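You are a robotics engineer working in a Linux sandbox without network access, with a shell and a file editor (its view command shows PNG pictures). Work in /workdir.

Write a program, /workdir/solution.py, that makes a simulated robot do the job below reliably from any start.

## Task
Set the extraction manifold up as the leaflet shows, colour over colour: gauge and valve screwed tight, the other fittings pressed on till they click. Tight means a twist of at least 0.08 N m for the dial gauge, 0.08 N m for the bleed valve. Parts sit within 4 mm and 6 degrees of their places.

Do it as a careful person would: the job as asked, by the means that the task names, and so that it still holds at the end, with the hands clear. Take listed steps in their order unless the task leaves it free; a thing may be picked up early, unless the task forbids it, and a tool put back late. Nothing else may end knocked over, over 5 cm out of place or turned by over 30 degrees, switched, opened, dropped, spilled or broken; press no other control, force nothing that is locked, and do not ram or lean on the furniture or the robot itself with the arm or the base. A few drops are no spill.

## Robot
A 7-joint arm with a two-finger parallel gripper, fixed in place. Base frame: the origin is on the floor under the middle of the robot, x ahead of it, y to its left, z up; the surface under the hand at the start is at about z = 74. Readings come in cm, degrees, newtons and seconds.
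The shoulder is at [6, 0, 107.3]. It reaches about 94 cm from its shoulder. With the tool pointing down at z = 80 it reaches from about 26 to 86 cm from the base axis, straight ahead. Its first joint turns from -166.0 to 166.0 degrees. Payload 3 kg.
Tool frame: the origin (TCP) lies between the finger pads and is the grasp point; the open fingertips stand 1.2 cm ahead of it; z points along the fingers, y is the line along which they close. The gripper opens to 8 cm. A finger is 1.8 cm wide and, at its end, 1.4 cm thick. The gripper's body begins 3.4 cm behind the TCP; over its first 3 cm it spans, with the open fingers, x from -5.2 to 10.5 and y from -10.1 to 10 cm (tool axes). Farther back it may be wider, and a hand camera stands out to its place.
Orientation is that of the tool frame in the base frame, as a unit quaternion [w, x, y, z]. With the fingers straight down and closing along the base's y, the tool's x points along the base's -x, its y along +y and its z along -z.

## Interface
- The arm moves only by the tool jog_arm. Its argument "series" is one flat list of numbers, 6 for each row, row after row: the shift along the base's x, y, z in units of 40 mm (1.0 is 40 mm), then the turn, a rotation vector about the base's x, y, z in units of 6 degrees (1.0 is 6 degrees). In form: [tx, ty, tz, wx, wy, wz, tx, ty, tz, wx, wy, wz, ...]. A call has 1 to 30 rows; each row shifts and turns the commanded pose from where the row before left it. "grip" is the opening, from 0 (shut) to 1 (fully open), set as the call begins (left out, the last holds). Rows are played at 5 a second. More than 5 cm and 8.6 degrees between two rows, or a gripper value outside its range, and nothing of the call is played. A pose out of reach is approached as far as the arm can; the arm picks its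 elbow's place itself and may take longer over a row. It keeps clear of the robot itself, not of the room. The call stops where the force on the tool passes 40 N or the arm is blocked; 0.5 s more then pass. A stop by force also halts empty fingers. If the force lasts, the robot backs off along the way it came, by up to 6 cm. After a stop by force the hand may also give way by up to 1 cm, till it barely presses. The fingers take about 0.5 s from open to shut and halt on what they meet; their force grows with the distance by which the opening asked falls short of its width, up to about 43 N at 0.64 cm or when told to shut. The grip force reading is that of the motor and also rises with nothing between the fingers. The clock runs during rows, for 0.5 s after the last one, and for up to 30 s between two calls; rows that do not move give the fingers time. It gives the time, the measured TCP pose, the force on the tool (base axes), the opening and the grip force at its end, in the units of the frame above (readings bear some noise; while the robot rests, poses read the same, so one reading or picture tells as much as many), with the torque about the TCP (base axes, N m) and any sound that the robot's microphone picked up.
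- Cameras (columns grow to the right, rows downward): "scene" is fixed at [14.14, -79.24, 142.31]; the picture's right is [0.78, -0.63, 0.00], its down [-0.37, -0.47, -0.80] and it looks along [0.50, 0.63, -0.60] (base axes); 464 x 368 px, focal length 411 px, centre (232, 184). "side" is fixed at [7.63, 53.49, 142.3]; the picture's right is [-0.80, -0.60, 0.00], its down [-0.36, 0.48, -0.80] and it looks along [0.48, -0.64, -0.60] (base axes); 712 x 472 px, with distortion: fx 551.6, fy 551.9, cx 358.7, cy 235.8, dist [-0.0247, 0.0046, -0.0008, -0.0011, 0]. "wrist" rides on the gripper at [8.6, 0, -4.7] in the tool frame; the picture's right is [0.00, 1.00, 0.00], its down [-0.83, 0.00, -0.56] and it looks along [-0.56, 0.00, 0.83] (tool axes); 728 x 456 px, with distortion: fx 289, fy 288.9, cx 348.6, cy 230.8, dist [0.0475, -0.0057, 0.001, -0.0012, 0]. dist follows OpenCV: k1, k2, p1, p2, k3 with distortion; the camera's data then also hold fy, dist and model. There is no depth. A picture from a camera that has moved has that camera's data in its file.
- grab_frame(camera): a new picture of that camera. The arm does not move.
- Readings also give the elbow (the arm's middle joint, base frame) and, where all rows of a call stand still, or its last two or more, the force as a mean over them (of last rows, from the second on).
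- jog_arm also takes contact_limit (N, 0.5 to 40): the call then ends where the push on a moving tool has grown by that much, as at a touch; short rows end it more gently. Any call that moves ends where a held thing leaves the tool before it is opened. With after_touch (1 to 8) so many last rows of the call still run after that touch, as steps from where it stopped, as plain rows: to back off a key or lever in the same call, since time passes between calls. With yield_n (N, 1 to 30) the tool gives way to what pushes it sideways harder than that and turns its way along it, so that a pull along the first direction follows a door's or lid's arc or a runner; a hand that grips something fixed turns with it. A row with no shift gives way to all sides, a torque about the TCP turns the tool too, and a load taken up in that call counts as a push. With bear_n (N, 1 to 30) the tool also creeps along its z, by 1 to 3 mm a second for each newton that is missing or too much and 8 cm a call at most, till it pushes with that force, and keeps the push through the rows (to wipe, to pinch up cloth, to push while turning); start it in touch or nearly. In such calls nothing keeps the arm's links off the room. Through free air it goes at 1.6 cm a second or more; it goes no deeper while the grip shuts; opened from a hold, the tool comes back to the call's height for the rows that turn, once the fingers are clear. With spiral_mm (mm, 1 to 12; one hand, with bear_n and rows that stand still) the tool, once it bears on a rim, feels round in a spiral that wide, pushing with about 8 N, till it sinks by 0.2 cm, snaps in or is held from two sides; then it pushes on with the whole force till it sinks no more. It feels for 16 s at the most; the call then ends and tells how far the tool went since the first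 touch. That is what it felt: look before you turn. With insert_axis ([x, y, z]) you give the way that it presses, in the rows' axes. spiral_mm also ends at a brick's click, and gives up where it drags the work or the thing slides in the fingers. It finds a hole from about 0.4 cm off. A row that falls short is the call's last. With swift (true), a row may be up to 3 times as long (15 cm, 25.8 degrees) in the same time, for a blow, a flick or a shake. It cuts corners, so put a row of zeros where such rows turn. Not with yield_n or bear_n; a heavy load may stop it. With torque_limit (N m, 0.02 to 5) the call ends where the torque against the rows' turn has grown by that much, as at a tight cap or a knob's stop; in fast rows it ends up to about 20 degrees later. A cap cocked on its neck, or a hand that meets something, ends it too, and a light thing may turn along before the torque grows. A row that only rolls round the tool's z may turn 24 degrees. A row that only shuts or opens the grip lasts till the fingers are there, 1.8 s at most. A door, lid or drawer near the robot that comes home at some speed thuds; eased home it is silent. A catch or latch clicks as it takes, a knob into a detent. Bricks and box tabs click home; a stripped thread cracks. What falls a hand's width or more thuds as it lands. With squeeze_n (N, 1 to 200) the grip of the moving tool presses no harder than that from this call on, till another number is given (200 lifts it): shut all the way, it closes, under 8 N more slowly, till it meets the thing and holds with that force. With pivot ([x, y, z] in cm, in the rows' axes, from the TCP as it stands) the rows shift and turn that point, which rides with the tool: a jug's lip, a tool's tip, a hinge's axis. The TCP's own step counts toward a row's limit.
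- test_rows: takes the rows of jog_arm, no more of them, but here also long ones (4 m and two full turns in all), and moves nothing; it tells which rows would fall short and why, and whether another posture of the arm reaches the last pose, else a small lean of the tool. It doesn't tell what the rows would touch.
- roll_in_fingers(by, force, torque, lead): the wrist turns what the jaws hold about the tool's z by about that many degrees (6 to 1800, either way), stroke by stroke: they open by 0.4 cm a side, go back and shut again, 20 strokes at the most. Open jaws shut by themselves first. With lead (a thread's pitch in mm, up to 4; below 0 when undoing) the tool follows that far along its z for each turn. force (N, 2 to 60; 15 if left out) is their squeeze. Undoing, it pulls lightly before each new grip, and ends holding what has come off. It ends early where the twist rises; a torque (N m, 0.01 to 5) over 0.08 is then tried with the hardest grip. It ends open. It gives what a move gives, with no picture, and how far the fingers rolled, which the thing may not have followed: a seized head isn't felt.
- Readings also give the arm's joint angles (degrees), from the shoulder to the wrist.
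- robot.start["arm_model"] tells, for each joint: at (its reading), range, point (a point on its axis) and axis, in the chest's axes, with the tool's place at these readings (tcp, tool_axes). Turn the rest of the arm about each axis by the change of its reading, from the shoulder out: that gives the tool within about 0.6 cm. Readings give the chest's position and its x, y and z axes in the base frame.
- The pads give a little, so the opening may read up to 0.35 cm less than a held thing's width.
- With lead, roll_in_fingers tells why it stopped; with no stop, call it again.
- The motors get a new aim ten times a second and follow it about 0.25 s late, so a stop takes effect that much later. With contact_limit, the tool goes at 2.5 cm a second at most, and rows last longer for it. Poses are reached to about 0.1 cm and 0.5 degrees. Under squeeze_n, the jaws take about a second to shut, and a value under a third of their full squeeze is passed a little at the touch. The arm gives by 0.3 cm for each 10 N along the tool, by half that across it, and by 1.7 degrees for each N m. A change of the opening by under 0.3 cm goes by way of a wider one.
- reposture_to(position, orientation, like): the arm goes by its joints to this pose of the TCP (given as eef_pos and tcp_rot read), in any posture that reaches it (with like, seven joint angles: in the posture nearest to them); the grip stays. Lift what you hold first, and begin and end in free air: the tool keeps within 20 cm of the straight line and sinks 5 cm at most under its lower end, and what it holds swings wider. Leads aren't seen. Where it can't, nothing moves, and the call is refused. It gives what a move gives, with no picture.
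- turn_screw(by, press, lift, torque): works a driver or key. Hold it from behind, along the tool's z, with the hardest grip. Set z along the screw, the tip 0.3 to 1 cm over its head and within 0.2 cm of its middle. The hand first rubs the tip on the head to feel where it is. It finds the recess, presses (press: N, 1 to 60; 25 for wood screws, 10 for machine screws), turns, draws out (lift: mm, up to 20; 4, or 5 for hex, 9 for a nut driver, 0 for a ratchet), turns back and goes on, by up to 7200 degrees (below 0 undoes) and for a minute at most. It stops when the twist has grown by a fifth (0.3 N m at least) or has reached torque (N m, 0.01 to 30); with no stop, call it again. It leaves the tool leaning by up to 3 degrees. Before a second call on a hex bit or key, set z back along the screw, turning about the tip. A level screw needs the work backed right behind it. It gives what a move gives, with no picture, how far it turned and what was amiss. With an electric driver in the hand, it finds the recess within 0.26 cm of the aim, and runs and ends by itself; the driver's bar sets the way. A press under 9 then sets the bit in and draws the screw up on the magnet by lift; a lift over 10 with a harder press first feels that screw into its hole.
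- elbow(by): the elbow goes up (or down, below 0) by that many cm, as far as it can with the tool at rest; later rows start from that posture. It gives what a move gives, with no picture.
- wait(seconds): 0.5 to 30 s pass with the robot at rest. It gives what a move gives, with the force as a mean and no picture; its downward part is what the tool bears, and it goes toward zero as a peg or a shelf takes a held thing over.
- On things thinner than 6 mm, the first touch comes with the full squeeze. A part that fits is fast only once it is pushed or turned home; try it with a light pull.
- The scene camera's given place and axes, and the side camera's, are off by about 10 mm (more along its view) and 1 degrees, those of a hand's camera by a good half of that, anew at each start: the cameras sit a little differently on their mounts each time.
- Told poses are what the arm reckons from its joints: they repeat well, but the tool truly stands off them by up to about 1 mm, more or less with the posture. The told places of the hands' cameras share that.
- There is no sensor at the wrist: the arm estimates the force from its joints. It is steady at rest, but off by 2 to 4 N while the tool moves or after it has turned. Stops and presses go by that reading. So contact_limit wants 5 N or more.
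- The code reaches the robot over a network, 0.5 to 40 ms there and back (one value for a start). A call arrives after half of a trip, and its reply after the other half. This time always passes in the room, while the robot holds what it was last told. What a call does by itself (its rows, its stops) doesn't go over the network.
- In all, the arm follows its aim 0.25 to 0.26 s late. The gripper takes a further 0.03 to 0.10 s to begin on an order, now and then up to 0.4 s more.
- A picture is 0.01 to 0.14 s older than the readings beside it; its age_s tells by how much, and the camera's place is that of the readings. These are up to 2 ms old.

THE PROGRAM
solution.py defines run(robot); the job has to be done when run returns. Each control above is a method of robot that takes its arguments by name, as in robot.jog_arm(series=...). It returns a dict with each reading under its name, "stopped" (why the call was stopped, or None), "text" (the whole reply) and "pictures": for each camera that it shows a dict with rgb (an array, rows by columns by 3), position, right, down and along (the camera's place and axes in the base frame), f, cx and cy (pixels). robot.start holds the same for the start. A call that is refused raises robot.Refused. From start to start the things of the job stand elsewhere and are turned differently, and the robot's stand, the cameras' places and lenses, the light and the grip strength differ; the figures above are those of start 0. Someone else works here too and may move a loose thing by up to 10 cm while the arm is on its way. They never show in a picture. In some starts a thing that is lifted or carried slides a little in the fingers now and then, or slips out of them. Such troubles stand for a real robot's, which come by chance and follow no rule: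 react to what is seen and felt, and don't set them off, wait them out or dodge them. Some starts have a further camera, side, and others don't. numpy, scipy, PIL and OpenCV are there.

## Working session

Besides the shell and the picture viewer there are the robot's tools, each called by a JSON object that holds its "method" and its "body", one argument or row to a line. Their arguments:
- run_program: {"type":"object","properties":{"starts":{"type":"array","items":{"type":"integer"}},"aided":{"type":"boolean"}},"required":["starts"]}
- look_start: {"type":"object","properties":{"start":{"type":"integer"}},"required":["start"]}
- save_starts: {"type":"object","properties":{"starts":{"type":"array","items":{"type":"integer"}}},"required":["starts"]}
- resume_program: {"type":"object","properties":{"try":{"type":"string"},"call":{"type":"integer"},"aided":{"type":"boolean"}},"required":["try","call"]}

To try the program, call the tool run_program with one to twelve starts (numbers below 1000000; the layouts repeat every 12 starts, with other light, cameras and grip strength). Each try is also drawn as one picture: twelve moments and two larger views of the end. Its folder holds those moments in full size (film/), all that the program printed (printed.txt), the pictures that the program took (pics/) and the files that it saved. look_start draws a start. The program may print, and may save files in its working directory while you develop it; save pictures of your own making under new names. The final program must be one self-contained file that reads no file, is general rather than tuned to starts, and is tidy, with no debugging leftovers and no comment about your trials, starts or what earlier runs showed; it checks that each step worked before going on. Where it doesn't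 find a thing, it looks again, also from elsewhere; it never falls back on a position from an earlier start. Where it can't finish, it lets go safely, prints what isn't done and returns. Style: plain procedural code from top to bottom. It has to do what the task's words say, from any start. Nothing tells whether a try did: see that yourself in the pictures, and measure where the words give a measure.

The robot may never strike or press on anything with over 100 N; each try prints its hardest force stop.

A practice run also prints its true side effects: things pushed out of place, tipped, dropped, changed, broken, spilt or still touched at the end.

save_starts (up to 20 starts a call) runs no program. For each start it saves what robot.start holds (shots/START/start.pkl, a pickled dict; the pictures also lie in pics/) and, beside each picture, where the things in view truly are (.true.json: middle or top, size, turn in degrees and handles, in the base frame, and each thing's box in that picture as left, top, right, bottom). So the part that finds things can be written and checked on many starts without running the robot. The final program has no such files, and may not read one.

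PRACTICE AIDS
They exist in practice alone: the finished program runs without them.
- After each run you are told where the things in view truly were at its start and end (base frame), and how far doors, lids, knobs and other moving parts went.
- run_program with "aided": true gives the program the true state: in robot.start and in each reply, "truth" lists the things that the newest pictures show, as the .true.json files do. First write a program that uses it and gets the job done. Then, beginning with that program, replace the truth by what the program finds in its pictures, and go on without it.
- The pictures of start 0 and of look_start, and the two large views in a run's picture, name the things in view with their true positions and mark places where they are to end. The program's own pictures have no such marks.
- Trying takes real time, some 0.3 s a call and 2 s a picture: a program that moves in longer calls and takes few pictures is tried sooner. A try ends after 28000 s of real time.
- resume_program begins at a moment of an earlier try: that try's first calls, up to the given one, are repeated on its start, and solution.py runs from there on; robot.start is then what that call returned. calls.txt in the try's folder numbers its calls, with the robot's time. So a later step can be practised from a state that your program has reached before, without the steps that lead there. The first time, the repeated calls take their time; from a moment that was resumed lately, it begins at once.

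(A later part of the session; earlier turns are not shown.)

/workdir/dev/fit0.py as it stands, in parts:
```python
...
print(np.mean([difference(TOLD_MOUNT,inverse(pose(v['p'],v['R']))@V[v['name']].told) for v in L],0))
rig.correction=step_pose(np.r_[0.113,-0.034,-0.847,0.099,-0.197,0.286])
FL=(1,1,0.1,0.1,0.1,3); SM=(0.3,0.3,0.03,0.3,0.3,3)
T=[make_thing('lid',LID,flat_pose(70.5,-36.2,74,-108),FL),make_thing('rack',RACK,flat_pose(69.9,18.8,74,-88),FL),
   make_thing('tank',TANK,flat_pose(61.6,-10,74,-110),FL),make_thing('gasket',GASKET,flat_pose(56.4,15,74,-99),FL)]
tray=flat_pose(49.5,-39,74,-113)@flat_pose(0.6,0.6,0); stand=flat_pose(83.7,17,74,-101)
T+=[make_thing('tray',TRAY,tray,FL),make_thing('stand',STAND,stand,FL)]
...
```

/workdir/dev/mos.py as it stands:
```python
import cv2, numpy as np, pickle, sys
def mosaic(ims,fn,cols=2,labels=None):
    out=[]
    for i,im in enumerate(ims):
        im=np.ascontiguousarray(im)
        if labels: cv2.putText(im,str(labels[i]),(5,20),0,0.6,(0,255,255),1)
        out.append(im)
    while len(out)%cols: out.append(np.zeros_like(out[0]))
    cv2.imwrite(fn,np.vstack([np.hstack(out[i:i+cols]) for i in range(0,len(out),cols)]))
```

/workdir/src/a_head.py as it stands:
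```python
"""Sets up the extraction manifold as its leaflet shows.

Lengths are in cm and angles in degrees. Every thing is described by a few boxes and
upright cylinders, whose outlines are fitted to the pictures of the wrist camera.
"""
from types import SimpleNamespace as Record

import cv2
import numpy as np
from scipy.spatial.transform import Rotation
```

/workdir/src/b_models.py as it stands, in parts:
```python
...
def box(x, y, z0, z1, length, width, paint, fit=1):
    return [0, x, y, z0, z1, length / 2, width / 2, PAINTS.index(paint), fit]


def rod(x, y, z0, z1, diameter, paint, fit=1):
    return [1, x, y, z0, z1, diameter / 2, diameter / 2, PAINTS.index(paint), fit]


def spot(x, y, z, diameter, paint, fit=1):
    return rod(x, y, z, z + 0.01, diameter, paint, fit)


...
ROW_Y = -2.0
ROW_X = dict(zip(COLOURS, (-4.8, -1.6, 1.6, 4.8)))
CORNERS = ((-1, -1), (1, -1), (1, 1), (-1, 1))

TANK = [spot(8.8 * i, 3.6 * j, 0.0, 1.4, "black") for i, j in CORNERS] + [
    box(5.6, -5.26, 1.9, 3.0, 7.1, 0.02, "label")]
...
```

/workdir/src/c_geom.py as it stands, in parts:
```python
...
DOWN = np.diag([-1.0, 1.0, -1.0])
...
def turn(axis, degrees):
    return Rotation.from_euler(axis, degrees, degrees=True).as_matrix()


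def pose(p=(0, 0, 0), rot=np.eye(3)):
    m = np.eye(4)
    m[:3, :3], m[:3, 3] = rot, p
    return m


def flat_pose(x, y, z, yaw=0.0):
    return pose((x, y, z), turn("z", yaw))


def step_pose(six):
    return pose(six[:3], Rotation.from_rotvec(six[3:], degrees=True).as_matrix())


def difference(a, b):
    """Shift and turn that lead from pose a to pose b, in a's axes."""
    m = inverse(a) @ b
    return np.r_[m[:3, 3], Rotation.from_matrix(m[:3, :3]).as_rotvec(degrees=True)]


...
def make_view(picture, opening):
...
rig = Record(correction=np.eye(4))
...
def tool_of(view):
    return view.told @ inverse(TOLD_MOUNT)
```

```bash
cd /workdir; python3 - <<'EOF'
import re
s=open('src/b_models.py').read()
i=s.index('TANK = [')
s=s[:i]+'''TANK = [spot(8.8 * i, 3.6 * j, 0.04, 1.44, "black") for i, j in CORNERS] + [
    box(5.56, -5.26, 1.8, 3.0, 7.0, 0.02, "label")]

RACK = [box(0, 0, 0, 0.3, 18.7, 8.2, "white"), box(0, -0.08, 4.2, 4.65, 16.0, 7.0, "white"),
        box(0, -2, 0.4, 1.1, 13.0, 2.8, "white", 0), box(0, 1.35, 4.65, 9.75, 4.4, 0.9, "white")]
RACK += [rod(7.3 * i, 2.8 * j, 0.4, 4.2, 0.8, "white", 0) for i, j in CORNERS]
RACK += [spot(x, -0.38, 4.68, 0.95, c) for c, x in ROW_X.items()]
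RACK += [spot(x, ROW_Y, 4.65, 1.75, "shade") for x in ROW_X.values()]

GASKET = [box(0, 5.0 * j, 0.0, 1.05, 21.8, 1.3, "black") for j in (-1, 1)]
GASKET += [box(10.25 * i, 0, 0.0, 1.05, 1.3, 8.7, "black") for i in (-1, 1)]

LID = [box(0, 0, 2.65, 3.77, 21.38, 10.88, "white"), box(-1.1, 1.0, 3.8, 6.0, 3.2, 1.0, "white", 0)]
LID += [rod(8.9 * i, 3.65 * j, 0, 2.6, 0.9, "white", 0) for i, j in CORNERS]
LID += [spot(x, -4.2, 3.81, 0.95, c) for c, x in ROW_X.items()]
LID += [rod(x, ROW_Y, 3.8, 4.6, 1.41, c) for c, x in ROW_X.items()]
LID += [rod(x, ROW_Y, 3.8, 4.6, 1.41, "grey") for x in (-8.0, 8.0)]
LID += [rod(-7.2, 2.8, 3.8, 4.6, 1.85, "brass"), rod(3.4, 2.8, 3.8, 4.6, 1.65, "brass"),
        rod(8.4, 2.8, 3.8, 4.6, 1.55, "brass")]

TRAY = [box(0, 0, 0, 2.0, 21.6, 10.0, "tray")]
STAND = [box(0, 0, 0, 3.0, 18.05, 9.05, "tray")]

# The small parts have their origin at their lower tip.
GAUGE = [rod(0, 0, 0, 1.8, 1.0, "brass", 0), rod(0, 0, 1.8, 3.77, 4.07, "black"), spot(0, 0, 3.8, 3.7, "white")]
VALVE = [rod(0, 0, 0, 2.0, 1.2, "brass"), rod(0, 0, 2.0, 3.3, 2.4, "brass")]
NIPPLE = [rod(0, 0, 0, 0.7, 0.5, "steel", 0), rod(0, 0, 0.7, 1.8, 1.5, "steel"), rod(0, 0, 1.8, 4.3, 0.85, "steel")]
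STOPPER = [rod(0, 0, 0, 0.7, 0.4, "black"), rod(0, 0, 0.7, 2.33, 1.22, "black")]


def stopcock(colour):
    return [rod(0, 0, 0, 0.7, 0.4, "white"), rod(0, 0, 0.7, 2.88, 1.2, "white"),
            rod(0, 0, 2.88, 3.8, 1.2, colour), box(0, -1.33, 0.93, 2.86, 0.4, 0.5, colour),
            box(0, -0.15, 1.55, 2.25, 0.7, 1.9, colour, 0)]


def tube(colour):
    return [rod(0, 0, 6.36, 7.9, 1.6, colour)]


def cartridge(colour):
    return [rod(0, 0, 0, 0.8, 0.4, "white"), rod(0, 0, 0.8, 4.53, 1.5, "white"), rod(0, 0, 4.53, 6.1, 1.5, colour),
            rod(0, 0, 6.1, 6.77, 1.5, "white"), rod(0, 0, 6.77, 7.0, 2.1, "white")]


'''
open('src/b_models.py','w').write(s)
s=open('dev/fit0.py').read()
s=s.replace("flat_pose(0.6,0.6,0); stand=flat_pose(83.7,17,74,-101)","flat_pose(0.52,0.56,0); tray=flat_pose(49.82,-39.70,74,-112.65); stand=flat_pose(83.762,16.958,74,-100.56)@flat_pose(-0.13,-0.08,0)")
s=s.replace("np.r_[0.113,-0.034,-0.847,0.099,-0.197,0.286]","np.r_[0.191,-0.055,-0.863,0.071,-0.281,0.321]").replace("SM=(0.3,0.3,0.03,0.3,0.3,3)","SM=(0.3,0.3,0.1,0.3,0.3,3)")
open('dev/fit0.py','w').write(s)
EOF
python3 dev/fit0.py
```

```text
[ 0.003 -0.     0.002 -0.024 -0.031  0.019]
10.642808198928833
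mount [ 0.195 -0.084 -0.83   0.05  -0.296  0.312]
lid [ 70.554 -36.131  73.901] -108.29 0.14 0.97 3348 
rack [69.923 18.861 73.91 ] -88.08 0.08 0.86 1950 
tank [ 61.665 -10.017  73.959] -109.7 0.04 0.8 708 
gasket [56.453 15.082 73.898] -98.98 0.03 0.65 1033 
tray [ 49.82  -39.693  73.898] -112.64 0.06 0.7 915 
stand [83.692 17.097 74.059] -100.56 0.05 0.58 804 
gauge [ 55.315 -33.534  75.1  ] -112.35 0.05 0.9 586 [-7.806  2.697  1.1   -0.031  0.041  0.299]
valve [ 52.311 -40.737  75.143] -112.43 0.03 0.86 250 [-0.002  2.698  1.143 -0.029  0.001  0.224]
nipple [ 50.614 -44.806  75.138] -112.67 0.04 0.7 105 [ 4.406  2.699  1.138  0.034  0.013 -0.019]
stopper:b [ 48.92  -48.861  75.227] -112.74 0.02 1.0 189 [ 8.801  2.697  1.227  0.015  0.002 -0.095]
stopper:f [ 43.94  -46.778  75.222] -112.79 0.04 1.0 186 [ 8.796 -2.701  1.222  0.016 -0.031 -0.139]
stopcock:green [ 50.73  -30.537  75.326] -112.41 0.1 0.72 358 [-8.807 -2.689  1.326  0.096  0.015  0.24 ]
stopcock:red [ 49.033 -34.597  75.327] -112.4 0.02 0.77 316 [-4.407 -2.691  1.327 -0.012  0.02   0.247]
stopcock:blue [ 47.335 -38.662  75.33 ] -112.5 0.03 0.79 274 [-0.001 -2.693  1.33   0.012 -0.032  0.152]
stopcock:yellow [ 45.637 -42.718  75.336] -112.38 0.05 0.74 287 [ 4.396 -2.698  1.336 -0.047  0.009  0.269]
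tube:yellow [87.284 23.16  74.535] -100.56 0.02 0.46 83 [-6.613  2.405  0.535  0.005 -0.018  0.005]
tube:blue [86.447 18.833 74.54 ] -100.59 0.0 0.56 103 [-2.205  2.376  0.54   0.003  0.    -0.028]
tube:red [85.634 14.498 74.554] -100.58 0.01 0.7 152 [ 2.206  2.371  0.554  0.009  0.003 -0.02 ]
tube:green [84.838 10.163 74.54 ] -100.57 0.01 0.86 192 [ 6.613  2.383  0.54   0.006 -0.01  -0.007]
cartridge:green [82.535 24.027 74.626] -100.29 2.55 0.96 445 [-6.594 -2.422  0.626 -0.085  2.548  0.274]
cartridge:yellow [81.736 19.678 74.635] -97.95 2.46 0.9 413 [-2.172 -2.41   0.635 -0.044  2.463  2.609]
cartridge:blue [80.905 15.358 74.646] -103.01 2.51 0.94 503 [ 2.227 -2.435  0.646 -0.165  2.504 -2.442]
cartridge:red [80.129 11.032 74.653] -99.58 2.63 0.94 529 [ 6.622 -2.406  0.653  0.003  2.626  0.979]
[0.014 0.018 0.019 0.018 0.018 0.021]
lid         0 white   n=1216 ok=0.97 [-0.   -0.01  2.68  3.76 21.34 10.85]  d [-0.   -0.01  0.03 -0.01 -0.04 -0.03]  rms 0.2
lid         6 red     n= 111 ok=1.00 [-4.81 -4.21  3.81  3.82  0.95  0.95]  d [-0.01 -0.01 -0.   -0.   -0.   -0.  ]  rms 0.18
lid         7 yellow  n= 128 ok=1.00 [-1.6  -4.21  3.81  3.82  0.94  0.95]  d [ 0.   -0.01 -0.   -0.   -0.01 -0.  ]  rms 0.17
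lid         8 green   n= 131 ok=1.00 [ 1.6  -4.21  3.81  3.82  0.95  0.95]  d [ 0.   -0.01 -0.   -0.   -0.   -0.  ]  rms 0.14
lid         9 blue    n= 142 ok=1.00 [ 4.81 -4.21  3.81  3.82  0.95  0.95]  d [ 0.01 -0.01 -0.   -0.   -0.   -0.  ]  rms 0.15
lid        10 red     n= 163 ok=1.00 [-4.81 -2.    3.81  4.6   1.41  1.41]  d [-0.01 -0.    0.01 -0.   -0.   -0.  ]  rms 0.18
lid        11 yellow  n= 179 ok=0.96 [-1.6  -2.01  3.81  4.53  1.41  1.41]  d [ 0.   -0.01  0.01 -0.07 -0.   -0.  ]  rms 0.24
lid        12 green   n= 211 ok=1.00 [ 1.6  -2.01  3.81  4.6   1.41  1.41]  d [ 0.   -0.01  0.01 -0.   -0.   -0.  ]  rms 0.18
lid        13 blue    n= 215 ok=1.00 [ 4.81 -2.01  3.81  4.59  1.41  1.41]  d [ 0.01 -0.01  0.01 -0.01 -0.   -0.  ]  rms 0.17
lid        14 grey    n= 186 ok=0.87 [-8.01 -2.01  3.82  4.59  1.44  1.41]  d [-0.01 -0.01  0.02 -0.01  0.03 -0.  ]  rms 0.22
lid        15 grey    n= 220 ok=0.98 [ 8.01 -2.    3.81  4.58  1.44  1.41]  d [ 0.01 -0.    0.01 -0.02  0.03 -0.  ]  rms 0.2
lid        16 brass   n= 160 ok=0.99 [-7.21  2.82  3.81  4.61  1.85  1.85]  d [-0.01  0.02  0.01  0.01 -0.   -0.  ]  rms 0.21
lid        17 brass   n= 184 ok=1.00 [3.41 2.81 3.82 4.61 1.65 1.65]  d [ 0.01  0.01  0.02  0.01 -0.   -0.  ]  rms 0.19
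lid        18 brass   n= 222 ok=0.99 [8.42 2.8  3.82 4.6  1.53 1.55]  d [ 0.02  0.    0.02  0.   -0.02 -0.  ]  rms 0.2
rack        0 white   n= 673 ok=0.85 [-0.01  0.01  0.22  0.28 18.68  8.2 ]  d [-0.01  0.01  0.22 -0.02 -0.02  0.  ]  rms 0.21
rack        1 white   n= 562 ok=0.99 [-0.   -0.09  4.2   4.66 16.01  6.99]  d [-0.   -0.01  0.    0.01  0.01 -0.01]  rms 0.13
rack        3 white   n= 147 ok=0.81 [-0.01  1.3   4.65  9.72  4.34  0.78]  d [-0.01 -0.05 -0.   -0.03 -0.06 -0.12]  rms 0.25
rack       12 shade   n=  77 ok=0.99 [-4.81 -2.    4.65  4.66  1.75  1.75]  d [-0.01  0.   -0.   -0.   -0.   -0.  ]  rms 0.18
rack       13 shade   n= 107 ok=0.96 [-1.61 -2.    4.65  4.65  1.75  1.75]  d [-0.01  0.   -0.   -0.01 -0.   -0.  ]  rms 0.21
rack       14 shade   n= 152 ok=0.97 [ 1.59 -2.    4.65  4.66  1.73  1.75]  d [-0.01  0.   -0.   -0.   -0.02 -0.  ]  rms 0.19
rack       10 green   n= 119 ok=1.00 [ 1.61 -0.38  4.68  4.69  0.95  0.95]  d [ 0.01 -0.   -0.    0.    0.   -0.  ]  rms 0.12
rack       11 blue    n= 130 ok=1.00 [ 4.81 -0.38  4.68  4.69  0.95  0.95]  d [ 0.01 -0.   -0.    0.   -0.   -0.  ]  rms 0.13
rack       15 shade   n= 161 ok=0.98 [ 4.8  -2.    4.65  4.66  1.73  1.75]  d [-0.    0.   -0.   -0.   -0.02 -0.  ]  rms 0.18
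rack        8 red     n=  59 ok=1.00 [-4.8  -0.38  4.68  4.69  0.95  0.95]  d [ 0. -0. -0.  0.  0. -0.]  rms 0.11
rack        9 yellow  n=  89 ok=1.00 [-1.6  -0.38  4.68  4.69  0.95  0.95]  d [ 0. -0. -0. -0.  0. -0.]  rms 0.17
tank        0 black   n= 148 ok=1.00 [-8.8  -3.6   0.04  0.04  1.46  1.44]  d [-0.    0.   -0.   -0.01  0.02 -0.  ]  rms 0.3
tank        1 black   n= 120 ok=0.93 [ 8.8  -3.59  0.04  0.07  1.44  1.44]  d [ 0.    0.01 -0.    0.02 -0.   -0.  ]  rms 0.33
tank        2 black   n= 122 ok=0.95 [8.8  3.6  0.04 0.07 1.43 1.44]  d [-0.    0.   -0.    0.02 -0.01 -0.  ]  rms 0.29
tank        3 black   n= 152 ok=0.99 [-8.81  3.6   0.04  0.04  1.47  1.44]  d [-0.01  0.   -0.   -0.01  0.03 -0.  ]  rms 0.32
tank        4 label   n= 345 ok=0.65 [ 5.5  -5.27  1.78  3.02  6.9   0.  ]  d [-0.06 -0.01 -0.02  0.02 -0.1  -0.02]  rms 0.28
gasket      1 black   n= 625 ok=0.67 [ 0.    5.01  0.03  1.04 21.82  1.31]  d [ 0.    0.01  0.03 -0.01  0.02  0.01]  rms 0.21
gasket      3 black   n= 360 ok=0.82 [10.25 -0.   -0.05  1.06  1.27  8.7 ]  d [ 0.   -0.   -0.05  0.01 -0.03  0.  ]  rms 0.18
gasket      0 black   n= 324 ok=0.77 [-0.   -5.    0.01  1.05 21.79  1.3 ]  d [-0.   -0.    0.01 -0.   -0.01  0.  ]  rms 0.16
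gasket      2 black   n= 280 ok=0.57 [-10.25   0.04   0.05   1.04   1.32   8.71]  d [-0.    0.04  0.05 -0.01  0.02  0.01]  rms 0.15
tray        0 tray    n=1309 ok=0.75 [-0.    0.   -0.01  2.   21.61 10.01]  d [-0.    0.   -0.01 -0.    0.01  0.01]  rms 0.17
stand       0 tray    n=1387 ok=0.60 [-0.   -0.01 -0.18  3.   18.04  9.04]  d [-0.   -0.01 -0.18  0.   -0.01 -0.01]  rms 0.15
gauge       1 black   n= 393 ok=0.84 [ 0.   -0.    1.79  3.76  4.07  4.07]  d [ 0.   -0.   -0.01 -0.01 -0.   -0.  ]  rms 0.22
gauge       2 white   n= 258 ok=1.00 [-0.    0.    3.8   3.82  3.72  3.7 ]  d [-0.    0.   -0.    0.01  0.02 -0.  ]  rms 0.16
valve       1 brass   n= 265 ok=0.92 [ 0.   -0.    2.07  3.27  2.4   2.4 ]  d [ 0.   -0.    0.07 -0.03 -0.   -0.  ]  rms 0.27
valve       0 brass   n=  26 ok=0.96 [ 0.   -0.   -0.    2.    1.22  1.2 ]  d [ 0.   -0.   -0.    0.    0.02 -0.  ]  rms 0.25
nipple      1 steel   n=  63 ok=0.89 [-0.01 -0.    0.78  1.71  1.49  1.5 ]  d [-0.01 -0.    0.08 -0.09 -0.01 -0.  ]  rms 0.2
nipple      2 steel   n=  86 ok=0.78 [0.02 0.   1.8  4.28 0.86 0.85]  d [ 0.02  0.    0.   -0.02  0.01 -0.  ]  rms 0.34
stopper     1 black   n= 375 ok=1.00 [-0.    0.    0.73  2.29  1.22  1.22]  d [-0.    0.    0.03 -0.04  0.   -0.  ]  rms 0.21
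stopcock    1 white   n= 615 ok=0.75 [ 0.   -0.01  0.64  2.89  1.2   1.2 ]  d [ 0.   -0.01 -0.06  0.01 -0.   -0.  ]  rms 0.25
stopcock    2 green   n= 633 ok=0.87 [ 0.   -0.01  2.87  3.69  1.16  1.2 ]  d [ 0.   -0.01 -0.01 -0.11 -0.04 -0.  ]  rms 0.21
stopcock    3 green   n= 394 ok=0.94 [-0.   -1.33  0.91  2.83  0.39  0.49]  d [-0.   -0.   -0.02 -0.03 -0.01 -0.01]  rms 0.23
tube        0 yellow  n= 804 ok=0.71 [-0.    0.    6.35  7.9   1.58  1.6 ]  d [-0.    0.   -0.01 -0.   -0.02 -0.  ]  rms 0.23
cartridge   1 white   n= 579 ok=0.94 [0.   0.   0.8  4.55 1.51 1.5 ]  d [ 0.    0.    0.    0.02  0.01 -0.  ]  rms 0.22
cartridge   2 green   n= 636 ok=0.96 [-0.   -0.    4.55  6.12  1.51  1.5 ]  d [-0.   -0.    0.02  0.02  0.01 -0.  ]  rms 0.19
cartridge   3 white   n= 226 ok=0.93 [-0.   -0.    6.12  6.77  1.51  1.5 ]  d [-0.   -0.    0.02  0.    0.01 -0.  ]  rms 0.18
cartridge   4 white   n= 577 ok=0.96 [ 0.   -0.    6.79  6.96  2.1   2.1 ]  d [ 0.   -0.    0.02 -0.04 -0.   -0.  ]  rms 0.2
```

View /workdir/v/o.png

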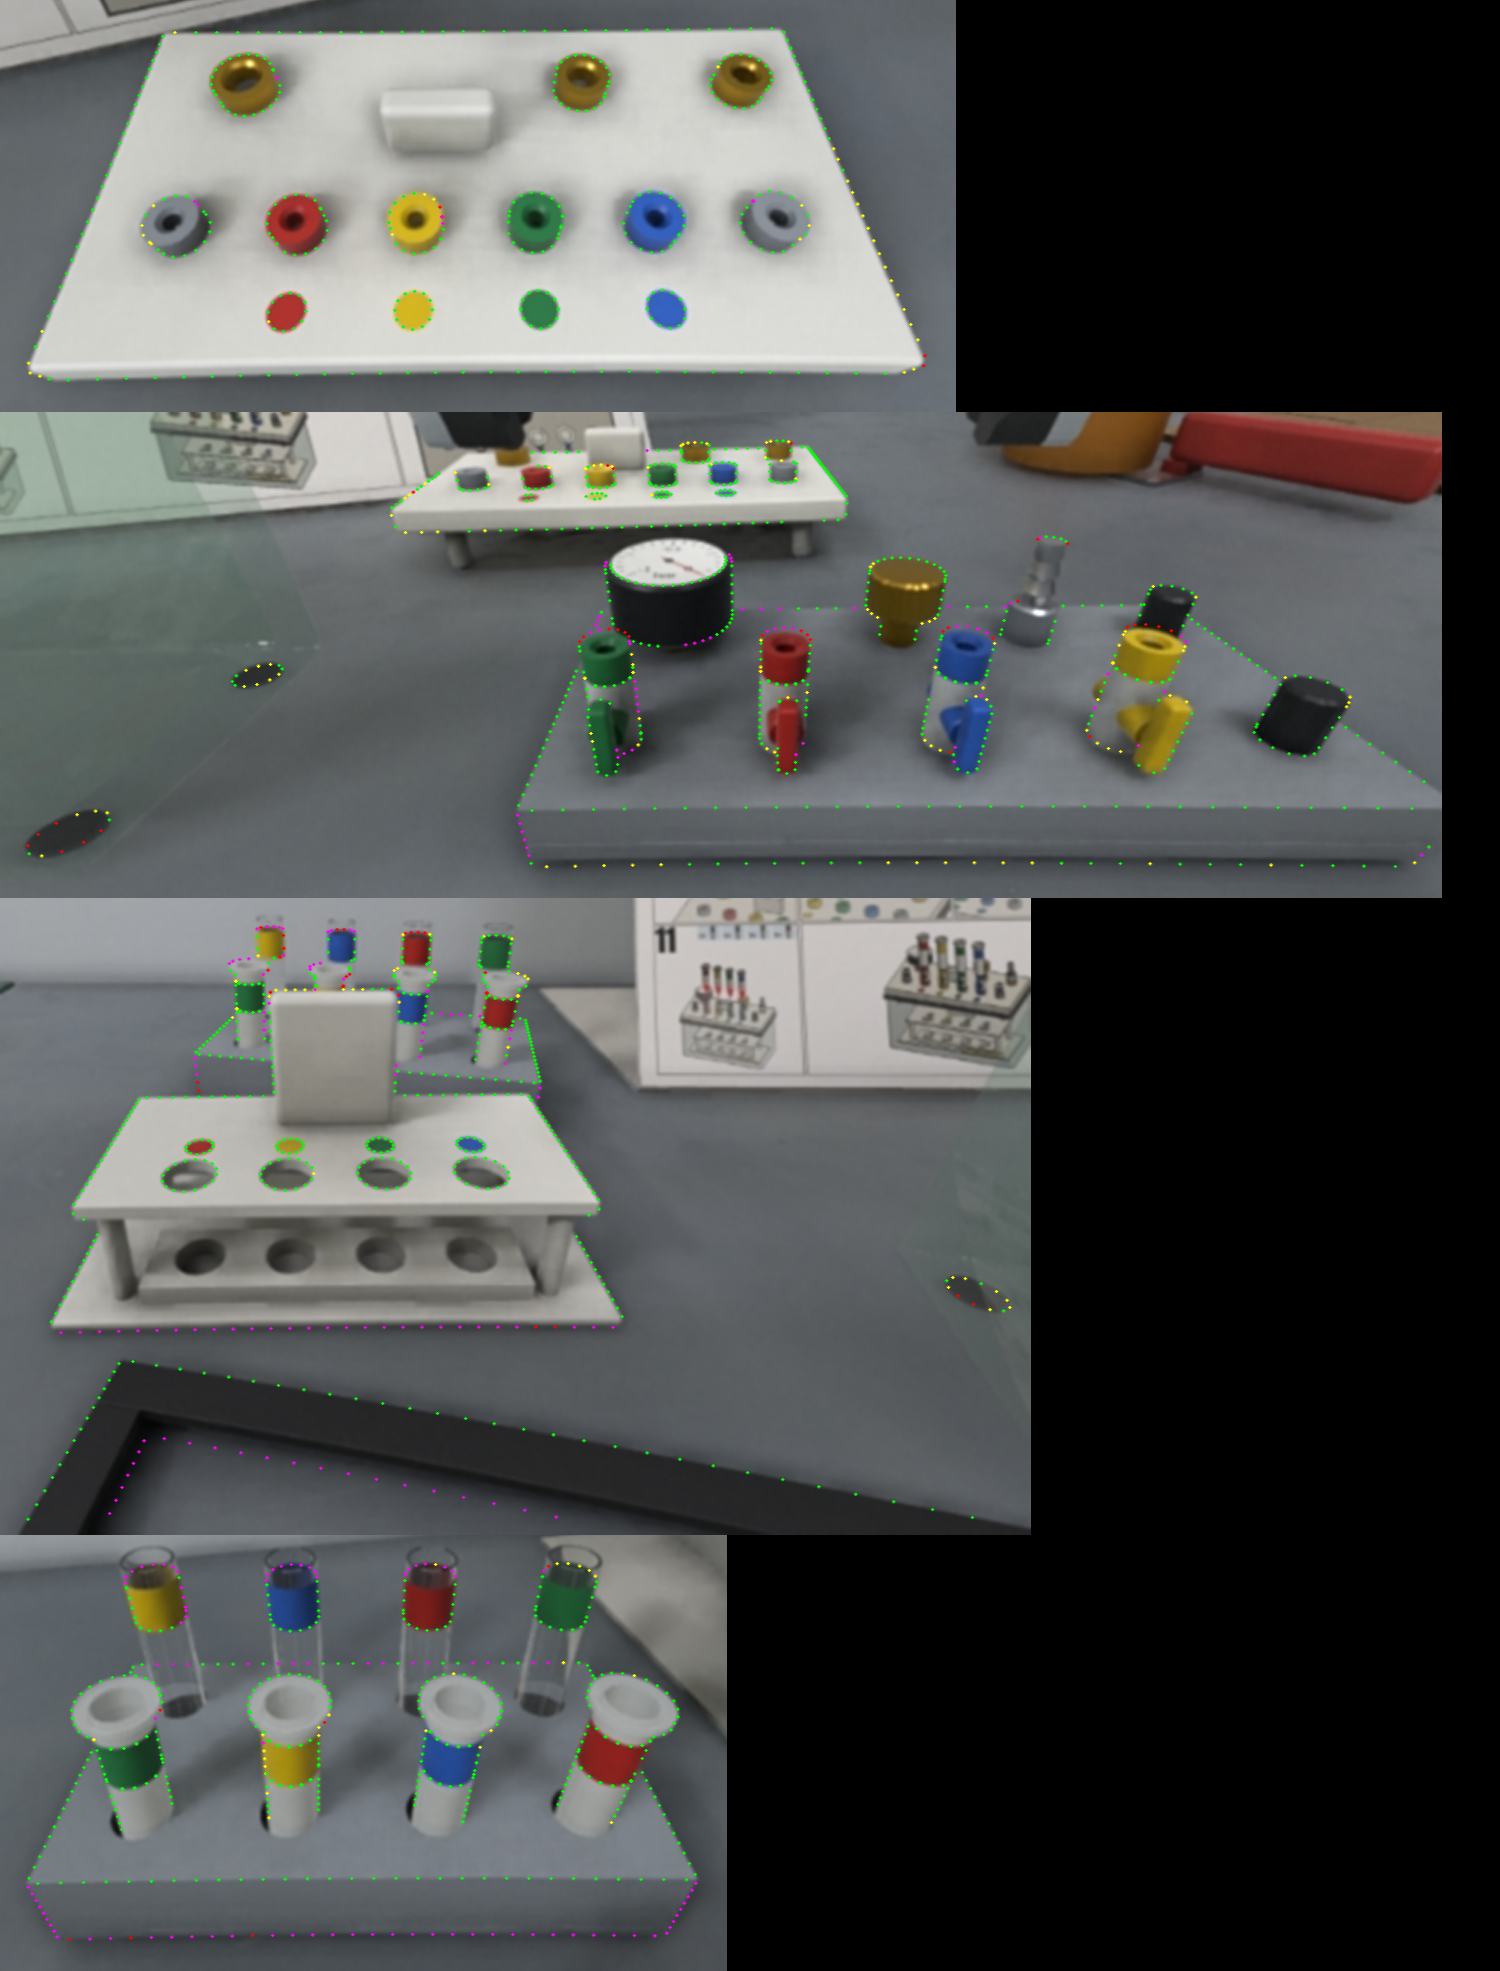

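```bash
cd /workdir; cat > dev/exp_head.py <<'EOF'
import pickle
arm=Record(); LOG=[]
def note(r,quiet=False):
    arm.r=r; q=r['tcp_rot']; arm.pose=pose(r['eef_pos'],Rotation.from_quat([q[1],q[2],q[3],q[0]]).as_matrix()); return r
def show(tag):
    r=arm.r; known=('time','eef_pos','tcp_rot','contact_force','moment','grip_width','grasp_force','joint angles','elbow','joints allow','chest')
    print(tag,'t',r['time'],r['eef_pos'],'F',r['contact_force'],'M',r['moment'],'w',r['grip_width'],r['grasp_force'],'|',' / '.join(l for l in r['text'].split('\n') if not l.startswith(known)))
def rows_to(a,b,step=4.5,ang=8.0):
    d=b[:3,3]-a[:3,3]; w=Rotation.from_matrix(b[:3,:3]@a[:3,:3].T).as_rotvec(degrees=True)
    n=int(max(1,np.ceil(np.linalg.norm(d)/step),np.ceil(np.linalg.norm(w)/ang)))
    return [list(d/4/n)+list(w/6/n)]*n
def jog(rs,**k):
    for i in range(0,len(rs),30):
        r=note(arm.robot.jog_arm(series=[float(v) for row in rs[i:i+30] for v in row],**k))
        if r['stopped']: show('STOP'); break
    return r
Z=[[0]*6]
def go(m,step=4.5,rest=2,**k): return jog(rows_to(arm.pose,m,step)+Z*rest,**k)
def fine(m):
    go(m); go(m)
def grip(w,**k): return jog(Z*3,grip=w/8,**k)
def snap(tag):
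    pic=arm.robot.grab_frame(camera='wrist')['pictures']['wrist']
    LOG.append(dict(name=tag,pic=pic,w=arm.r['grip_width'],pose=arm.pose)); pickle.dump(LOG,open('views.pkl','wb')); return make_view(pic,arm.r['grip_width'])
def up(m,dz): return pose((0,0,dz))@m
def over(m,z=99,**k):
    if arm.pose[2,3]<z: go(up(arm.pose,z-arm.pose[2,3]))
    go(up(m,z-m[2,3]),**k)
def hand(x,y,z,yaw,lean=0):
    "tool pose in a thing's frame; yaw 0: camera at the front, fingers close along x"
    return pose((x,y,z),turn('z',90+yaw)@turn('y',-lean)@DOWN)
def start(robot):
    arm.robot=robot; note(robot.start)
P0=dict(lid=flat_pose(70.554,-36.131,73.9,-108.29),rack=flat_pose(69.923,18.861,73.91,-88.08),tank=flat_pose(61.665,-10.017,73.92,-109.7),
  gasket=flat_pose(56.453,15.082,73.9,-98.98),tray=flat_pose(49.82,-39.693,73.9,-112.64),stand=flat_pose(83.692,17.097,73.95,-100.56))
EOF
cat > dev/mk.sh <<'EOF'
#!/bin/bash
cd /workdir; cat src/a_head.py src/b_models.py src/c_geom.py src/d_fit.py dev/exp_head.py $1 > solution.py
EOF
chmod +x dev/mk.sh; cat > dev/e1.py <<'EOF'
def run(robot):
    start(robot); rig.correction=step_pose(np.r_[0.195,-0.084,-0.83,0.05,-0.296,0.312])
    g=hand(0,1.3,8.9,90); m=P0['rack']@g
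    over(m,92); print(difference(up(m,92-m[2,3]),arm.pose)); 
    for i in range(3): note(robot.wait(seconds=0.5)); print('wait',difference(up(m,92-m[2,3]),arm.pose))
    for i in range(3): jog(Z); print('zero',difference(up(m,92-m[2,3]),arm.pose))
    for i in range(3): go(up(m,92-m[2,3])); print('again',difference(up(m,92-m[2,3]),arm.pose))
    grip(3); snap('rack_pre'); go(up(m,2)); fine(m); print(difference(m,arm.pose)); show('at'); snap('rack_at')
    grip(0); show('grip'); snap('rack_grip'); go(up(m,3),1); show('lift'); snap('rack_lift')
    t=P0['tank']@flat_pose(0,0,0.8)@g
    over(t,97); show('over'); snap('rack_over')
    fine(up(t,11.5)); show('rim'); snap('rack_rim')
    go(up(t,1),1,contact_limit=8); show('in'); snap('rack_in')
    go(up(t,-1),0.2,contact_limit=8); show('down'); snap('rack_down'); print(difference(t,arm.pose))
    note(robot.wait(seconds=1)); show('wait')
    grip(1.8); show('open'); snap('rack_open'); go(up(arm.pose,6),1.5); snap('rack_above'); grip(8)
    t=P0['tank']@hand(0,0,19,0); go(t); snap('rack_in_tank')
    t=P0['tank']@hand(0,-8,17,0,15); go(t); snap('rack_in_tank2')
EOF
dev/mk.sh dev/e1.py
```

```text
(no output)
```

{"method": "run_program", "body": {
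  "starts": [0]
}}

```text
start 0: the program ran to its end; ended at 45 s after 40 calls; force stops 0; side effects: none; picture: runs/005_start0/film.png
truly, at the start (base frame, cm): manifold tank middle [61.6, -10.0, 79.7], turned -110.0 degrees; collection rack middle [69.9, 18.8, 78.9], turned -88.0 degrees; tank gasket middle [56.4, 15.0, 74.5], turned -99.0 degrees; manifold lid middle [70.5, -36.2, 77.0], turned -108.0 degrees; red banded tube middle [85.6, 14.4, 78.9], turned -101.0 degrees; yellow banded tube middle [87.2, 23.1, 78.9], turned -101.0 degrees; green banded tube middle [84.8, 10.1, 78.9], turned -101.0 degrees; blue banded tube middle [86.4, 18.8, 78.9], turned -101.0 degrees; dial gauge middle [55.3, -33.6, 77.1], turned -113.0 degrees; bleed valve middle [52.3, -40.8, 76.9], turned -113.0 degrees; hose nipple middle [50.6, -44.8, 77.4], turned -113.0 degrees; port stopper middle [43.9, -46.8, 76.5], turned -113.0 degrees; port stopper middle [48.9, -48.9, 76.5], turned -113.0 degrees; red stopcock middle [48.6, -34.5, 77.2], turned -113.0 degrees; yellow stopcock middle [45.2, -42.6, 77.2], turned -113.0 degrees; green stopcock middle [50.3, -30.4, 77.2], turned -113.0 degrees
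truly, at the end (base frame, cm): manifold tank middle [61.6, -10.0, 79.7], turned -110.0 degrees; collection rack middle [61.6, -10.1, 79.9], turned -109.0 degrees; tank gasket middle [56.4, 15.0, 74.5], turned -99.0 degrees; manifold lid middle [70.5, -36.2, 77.0], turned -108.0 degrees; red banded tube middle [85.6, 14.4, 78.9], turned -101.0 degrees; yellow banded tube middle [87.2, 23.1, 78.9], turned -101.0 degrees; green banded tube middle [84.8, 10.1, 78.9], turned -101.0 degrees; blue banded tube middle [86.4, 18.8, 78.9], turned -101.0 degrees; dial gauge middle [55.3, -33.6, 77.1], turned -113.0 degrees; bleed valve middle [52.3, -40.8, 76.9], turned -113.0 degrees; hose nipple middle [50.6, -44.8, 77.4], turned -113.0 degrees; port stopper middle [43.9, -46.8, 76.5], turned -113.0 degrees; port stopper middle [48.9, -48.9, 76.5], turned -113.0 degrees; red stopcock middle [48.6, -34.5, 77.2], turned -113.0 degrees; yellow stopcock middle [45.2, -42.6, 77.2], turned -113.0 degrees; green stopcock middle [50.3, -30.4, 77.2], turned -113.0 degrees
[-0.05682983  0.0403888   0.06        0.24441585 -0.07694655  0.13724807]
wait [-0.05716487  0.05038319  0.05        0.24441585 -0.07694655  0.13724807]
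wait [-0.05716487  0.05038319  0.06        0.24441585 -0.07694655  0.13724807]
wait [-0.05716487  0.05038319  0.05        0.24441585 -0.07694655  0.13724807]
zero [-0.05716487  0.05038319  0.05        0.24441585 -0.07694655  0.13724807]
zero [-0.05716487  0.05038319  0.05        0.24441585 -0.07694655  0.13724807]
zero [-0.05716487  0.05038319  0.05        0.24441585 -0.07694655  0.13724807]
again [ 0.02580558 -0.03688596 -0.04       -0.08509227  0.24170061  0.13724807]
again [-0.01383692 -0.04822051 -0.02       -0.07694287 -0.24440417 -0.18682064]
again [ 0.06410792  0.01442613  0.07       -0.07694287 -0.24440417 -0.18682064]
[ 0.00447665  0.0024215  -0.05       -0.07694088 -0.24439784 -0.34884268]
at t 17.1 [71.22, 18.9, 82.86] F [-2.3, -0.6, 1.6] M [-0.32, -0.19, 0.04] w 2.99 0.1 | mean force: [-2.48, -0.73, 1.73]
grip t 18.5 [71.22, 18.9, 82.87] F [-2.0, -0.9, 1.8] M [-0.3, -0.19, 0.01] w 0.99 43.1 | mean force: [-2.18, -0.81, 1.72]
lift t 20.1 [71.22, 18.92, 85.73] F [-2.2, -1.1, -1.1] M [-0.16, -0.35, 0.11] w 0.99 42.7 | mean force: [-2.36, -1.02, -0.45]
over t 24.1 [62.86, -10.52, 96.98] F [-1.9, 0.1, 0.1] M [-0.27, -0.11, -0.01] w 0.99 43.0 | mean force: [-2.47, -0.59, 0.06]
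rim t 26.5 [62.84, -10.41, 95.06] F [-1.0, 0.3, -0.3] M [-0.26, -0.03, -0.08] w 0.99 42.7 | mean force: [-1.15, 0.33, -0.18]
in t 31.7 [62.9, -10.38, 84.59] F [-0.6, -1.7, -0.9] M [0.2, -0.08, 0.34] w 0.99 42.7 | mean force: [-0.59, -1.02, -0.83]
STOP t 33.8 [62.9, -10.48, 83.86] F [-0.7, 0.3, 1.2] M [0.01, 0.12, -0.25] w 0.99 42.8 | stopped in row 7: the force on the tool changed by as much as was asked; the commanded pose now lies on the row's line, as far along as the tool got
down t 33.8 [62.9, -10.48, 83.86] F [-0.7, 0.3, 1.2] M [0.01, 0.12, -0.25] w 0.99 42.8 | stopped in row 7: the force on the tool changed by as much as was asked; the commanded pose now lies on the row's line, as far along as the tool got
[ 0.01958822 -0.01879123 -0.24        0.35768021 -0.30889117 -0.48221229]
wait t 35.5 [62.9, -10.47, 83.87] F [0.0, 0.6, -0.1] M [0.02, 0.12, -0.22] w 0.99 42.9 | mean force: [-0.06, 0.54, 0.12]
open t 36.8 [62.81, -10.44, 83.93] F [-3.5, 1.3, 2.2] M [-0.1, -0.08, -0.34] w 1.73 0.1 | mean force: [-2.84, 1.28, 1.78]
```

```bash
cd /workdir; cat > dev/seeviews.py <<'EOF'
import sys; sys.path.insert(0,'/workdir/dev')
from mos import *
L=pickle.load(open(sys.argv[1]+'/views.pkl','rb'))
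names=sys.argv[2:]
V=[v for v in L if not names or v['name'] in names]
print([v['name'] for v in L])
mosaic([v['pic']['rgb'][::-1,::-1,::-1] for v in V],'/workdir/v/m.png',2,[v['name'] for v in V])
EOF
python3 dev/seeviews.py runs/005_start0 rack_pre rack_grip rack_over rack_in rack_in_tank rack_in_tank2
```

```text
['rack_pre', 'rack_at', 'rack_grip', 'rack_lift', 'rack_over', 'rack_rim', 'rack_in', 'rack_down', 'rack_open', 'rack_above', 'rack_in_tank', 'rack_in_tank2']
```

View /workdir/v/m.png

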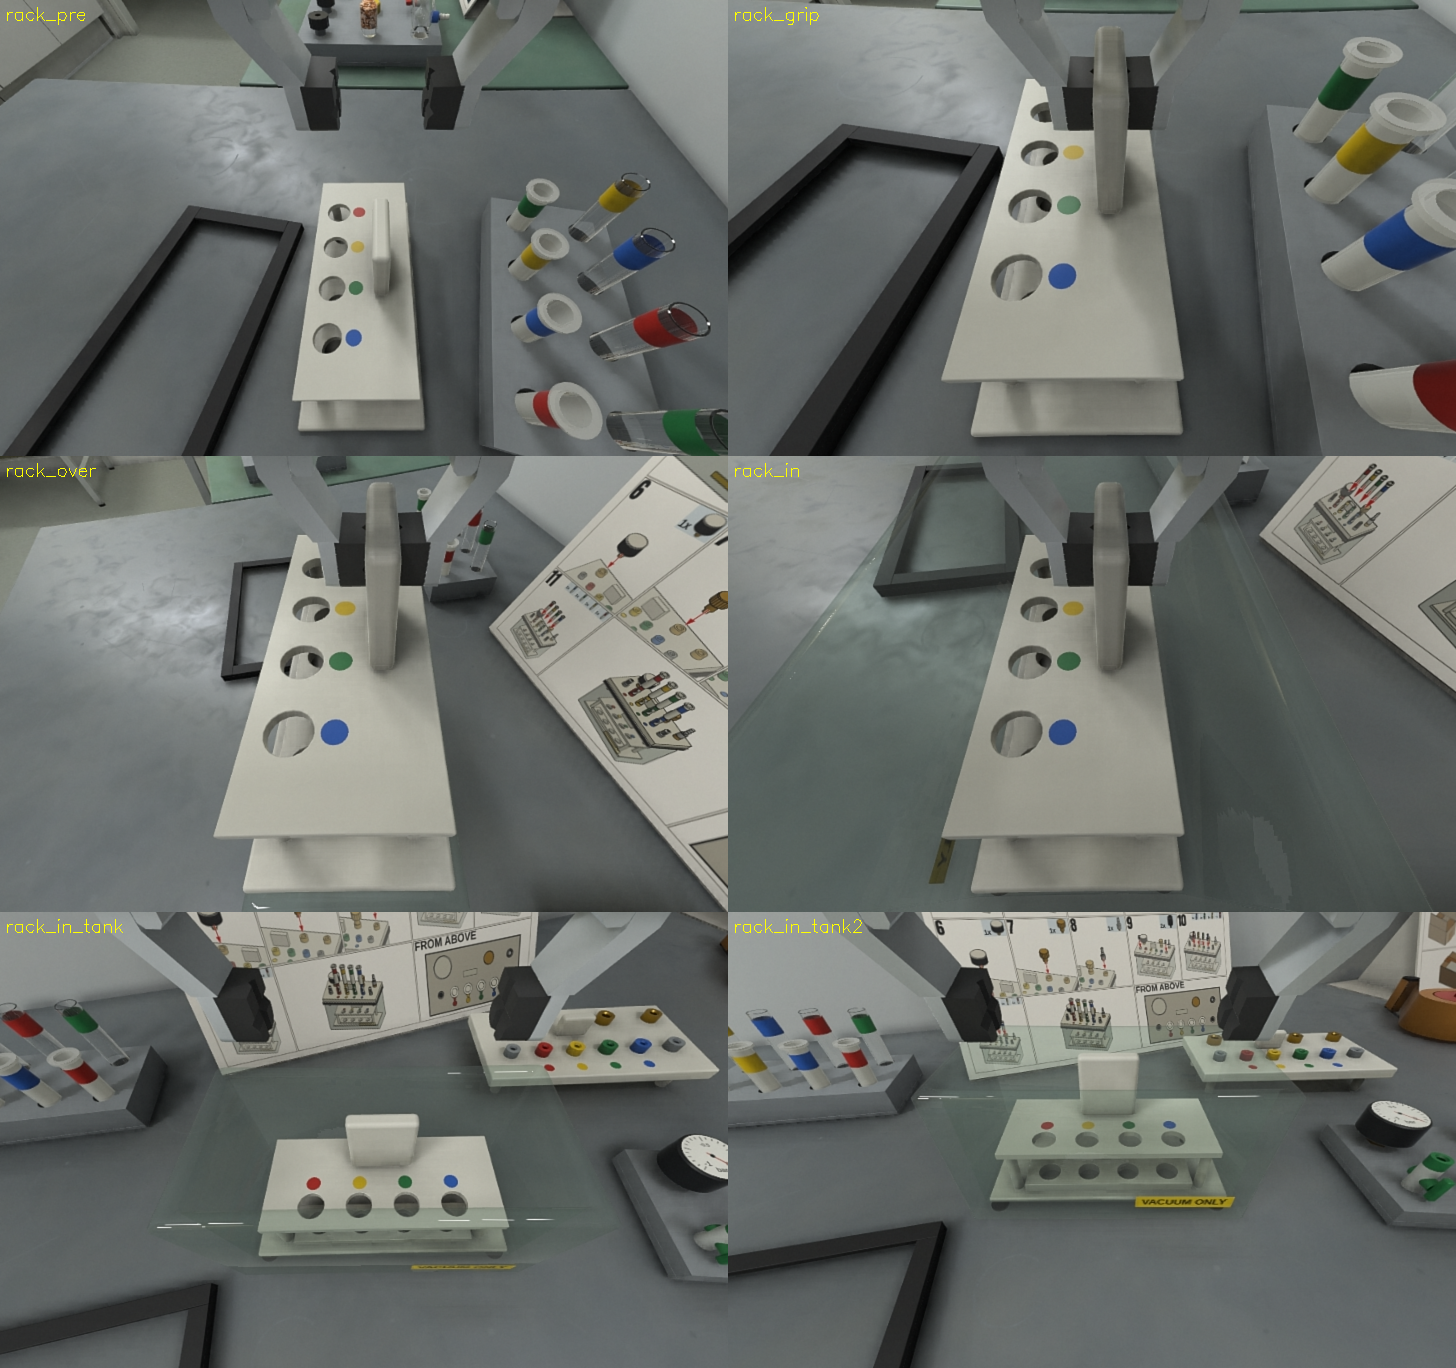

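```bash
cd /workdir; cat > dev/e2.py <<'EOF'
def run(robot):
    start(robot); np.set_printoptions(precision=3,suppress=True,linewidth=200)
    cmd=tool_of(make_view(robot.start['pictures']['wrist'],8))
    def to(m,pic=True,step=4.5,rest=1):
        nonlocal cmd
        jog(rows_to(cmd,m,step)+Z*rest); cmd=m
        b=lambda a: np.r_[a[:3,3]-cmd[:3,3],Rotation.from_matrix(a[:3,:3]@cmd[:3,:3].T).as_rotvec(degrees=True)]
        print(b(arm.pose), b(tool_of(snap('x'))) if pic else '', arm.r['contact_force'])
    m=P0['tank']@hand(0,0,19,90)
    to(m); to(m)
    print('x steps')
    for i in range(6): to(pose((0.03,0,0))@cmd)
    print('back')
    for i in range(6): to(pose((-0.03,0,0))@cmd)
    print('y steps')
    for i in range(5): to(pose((0,0.04,0))@cmd)
    print('down')
    for i in range(3): to(up(cmd,-1))
    print('repeat')
    for d in [(3,0,3),(-3,0,3),(0,3,3),(0,-3,3)]:
        to(pose(d)@m,False); to(up(m,3),False); to(m)
    print('slow')
    for d in [(3,0,3),(-3,0,3),(0,3,3),(0,-3,3)]:
        to(pose(d)@m,False); to(up(m,3),False); to(m,step=0.3)
EOF
dev/mk.sh dev/e2.py
```

```text
(no output)
```

{"method": "run_program", "body": {
  "starts": [0]
}}

```text
start 0: the program ran to its end; ended at 55 s after 76 calls; force stops 0; side effects: none; picture: runs/006_start0/film.png
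truly, at the start (base frame, cm): manifold tank middle [61.6, -10.0, 79.7], turned -110.0 degrees; collection rack middle [69.9, 18.8, 78.9], turned -88.0 degrees; tank gasket middle [56.4, 15.0, 74.5], turned -99.0 degrees; manifold lid middle [70.5, -36.2, 77.0], turned -108.0 degrees; red banded tube middle [85.6, 14.4, 78.9], turned -101.0 degrees; yellow banded tube middle [87.2, 23.1, 78.9], turned -101.0 degrees; green banded tube middle [84.8, 10.1, 78.9], turned -101.0 degrees; blue banded tube middle [86.4, 18.8, 78.9], turned -101.0 degrees; dial gauge middle [55.3, -33.6, 77.1], turned -113.0 degrees; bleed valve middle [52.3, -40.8, 76.9], turned -113.0 degrees; hose nipple middle [50.6, -44.8, 77.4], turned -113.0 degrees; port stopper middle [43.9, -46.8, 76.5], turned -113.0 degrees; port stopper middle [48.9, -48.9, 76.5], turned -113.0 degrees; red stopcock middle [48.6, -34.5, 77.2], turned -113.0 degrees; yellow stopcock middle [45.2, -42.6, 77.2], turned -113.0 degrees; green stopcock middle [50.3, -30.4, 77.2], turned -113.0 degrees
truly, at the end (base frame, cm): manifold tank middle [61.6, -10.0, 79.7], turned -110.0 degrees; collection rack middle [69.9, 18.8, 78.9], turned -88.0 degrees; tank gasket middle [56.4, 15.0, 74.5], turned -99.0 degrees; manifold lid middle [70.5, -36.2, 77.0], turned -108.0 degrees; red banded tube middle [85.6, 14.4, 78.9], turned -101.0 degrees; yellow banded tube middle [87.2, 23.1, 78.9], turned -101.0 degrees; green banded tube middle [84.8, 10.1, 78.9], turned -101.0 degrees; blue banded tube middle [86.4, 18.8, 78.9], turned -101.0 degrees; dial gauge middle [55.3, -33.6, 77.1], turned -113.0 degrees; bleed valve middle [52.3, -40.8, 76.9], turned -113.0 degrees; hose nipple middle [50.6, -44.8, 77.4],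 turned -113.0 degrees; port stopper middle [43.9, -46.8, 76.5], turned -113.0 degrees; port stopper middle [48.9, -48.9, 76.5], turned -113.0 degrees; red stopcock middle [48.6, -34.5, 77.2], turned -113.0 degrees; yellow stopcock middle [45.2, -42.6, 77.2], turned -113.0 degrees; green stopcock middle [50.3, -30.4, 77.2], turned -113.0 degrees
.005 -0.023  0.01  -0.038  0.253 -0.091] [ 0.072 -0.008  0.01  -0.136  0.213 -0.095] [-1.8, -0.7, 2.5]
[ 0.005 -0.063  0.02  -0.038  0.253 -0.091] [ 0.072 -0.048  0.01  -0.136  0.213 -0.095] [-1.6, -0.8, 2.2]
[ 0.065 -0.023  0.    -0.038  0.253 -0.091] [ 0.132 -0.018 -0.01  -0.139  0.214 -0.094] [-2.7, -0.8, 2.5]
down
[ 0.035  0.027 -0.02  -0.038  0.253 -0.091] [ 0.094  0.023 -0.038 -0.117  0.223 -0.116] [-1.8, -0.9, 0.5]
[-0.025 -0.063  0.04  -0.038  0.253 -0.091] [ 0.002 -0.037  0.012 -0.126  0.209 -0.091] [-2.4, -0.6, 1.7]
[ 0.015 -0.023  0.04  -0.038  0.253 -0.091] [ 0.055 -0.019  0.021 -0.14   0.19  -0.102] [-3.0, -0.8, 1.5]
repeat
[ 0.005  0.027  0.03  -0.104  0.347 -0.091]  [-2.5, -0.2, 1.4]
[ 0.015 -0.043 -0.01  -0.038  0.253 -0.091]  [-2.4, -0.4, 0.9]
[-0.085 -0.023  0.    -0.066  0.094  0.003] [-0.029 -0.009 -0.035 -0.166  0.037 -0.059] [-1.7, -0.8, 2.2]
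[ 0.005 -0.073  0.04  -0.16   0.028 -0.091]  [-2.8, -0.3, 1.4]
[ 0.005 -0.013 -0.04  -0.066  0.094 -0.091]  [-2.1, -0.4, 0.6]
[-0.005  0.037  0.06  -0.066  0.094  0.003] [ 0.051  0.032  0.025 -0.163  0.043 -0.061] [-2.3, -0.4, 2.5]
[ 0.045 -0.003  0.07  -0.16   0.028 -0.091]  [-2.1, -2.1, 1.3]
[ 0.005  0.007 -0.04  -0.066  0.094  0.003]  [-1.3, 0.1, 2.1]
[ 0.005 -0.013  0.01  -0.066  0.094  0.003] [ 0.051  0.002 -0.015 -0.161  0.05  -0.063] [-1.3, -0.5, 1.7]
[ 0.005  0.017  0.02  -0.066  0.094  0.003]  [-1.1, 0.5, 0.5]
[ 0.015  0.027 -0.02  -0.066  0.094  0.003]  [-2.5, 0.0, 0.6]
[ 0.005  0.007  0.    -0.066  0.094 -0.091] [ 0.033  0.011 -0.015 -0.15   0.076 -0.09 ] [-2.6, 0.1, 2.0]
slow
[-0.035  0.057  0.05  -0.066  0.094  0.003]  [-1.8, -0.1, 1.2]
[ 0.015 -0.003  0.01  -0.16   0.028 -0.091]  [-2.5, -0.8, 0.3]
[-0.005  0.007  0.04  -0.066  0.094  0.003] [ 0.061  0.032  0.035 -0.154  0.064 -0.069] [-1.9, -0.4, 2.3]
[ 0.005 -0.003  0.    -0.16   0.028  0.003]  [-2.4, -1.0, 1.3]
[-0.015 -0.043 -0.02  -0.066  0.094 -0.091]  [-2.8, 0.2, 2.1]
[-0.005 -0.013  0.01  -0.066  0.094 -0.091] [ 0.072 -0.018  0.005 -0.156  0.056 -0.073] [-1.6, -0.9, 1.3]
[ 0.015 -0.033  0.06  -0.16   0.028 -0.091]  [-2.3, -1.3, 1.4]
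[-0.035 -0.013  0.04  -0.066  0.094 -0.091]  [-2.9, 0.2, 0.4]
[ 0.005  0.007  0.    -0.066  0.094 -0.091] [ 0.071  0.022 -0.005 -0.155  0.061 -0.069] [-1.0, -0.6, 2.0]
[-0.005 -0.053  0.03  -0.066  0.094 -0.091]  [-1.6, -0.9, 0.5]
[-0.045 -0.033  0.03  -0.066  0.094  0.003]  [-2.6, -0.4, 1.3]
[ 0.035 -0.063  0.01  -0.066  0.094  0.003] [ 0.071 -0.019  0.024 -0.165  0.049 -0.066] [-2.6, -0.8, 2.1]
```

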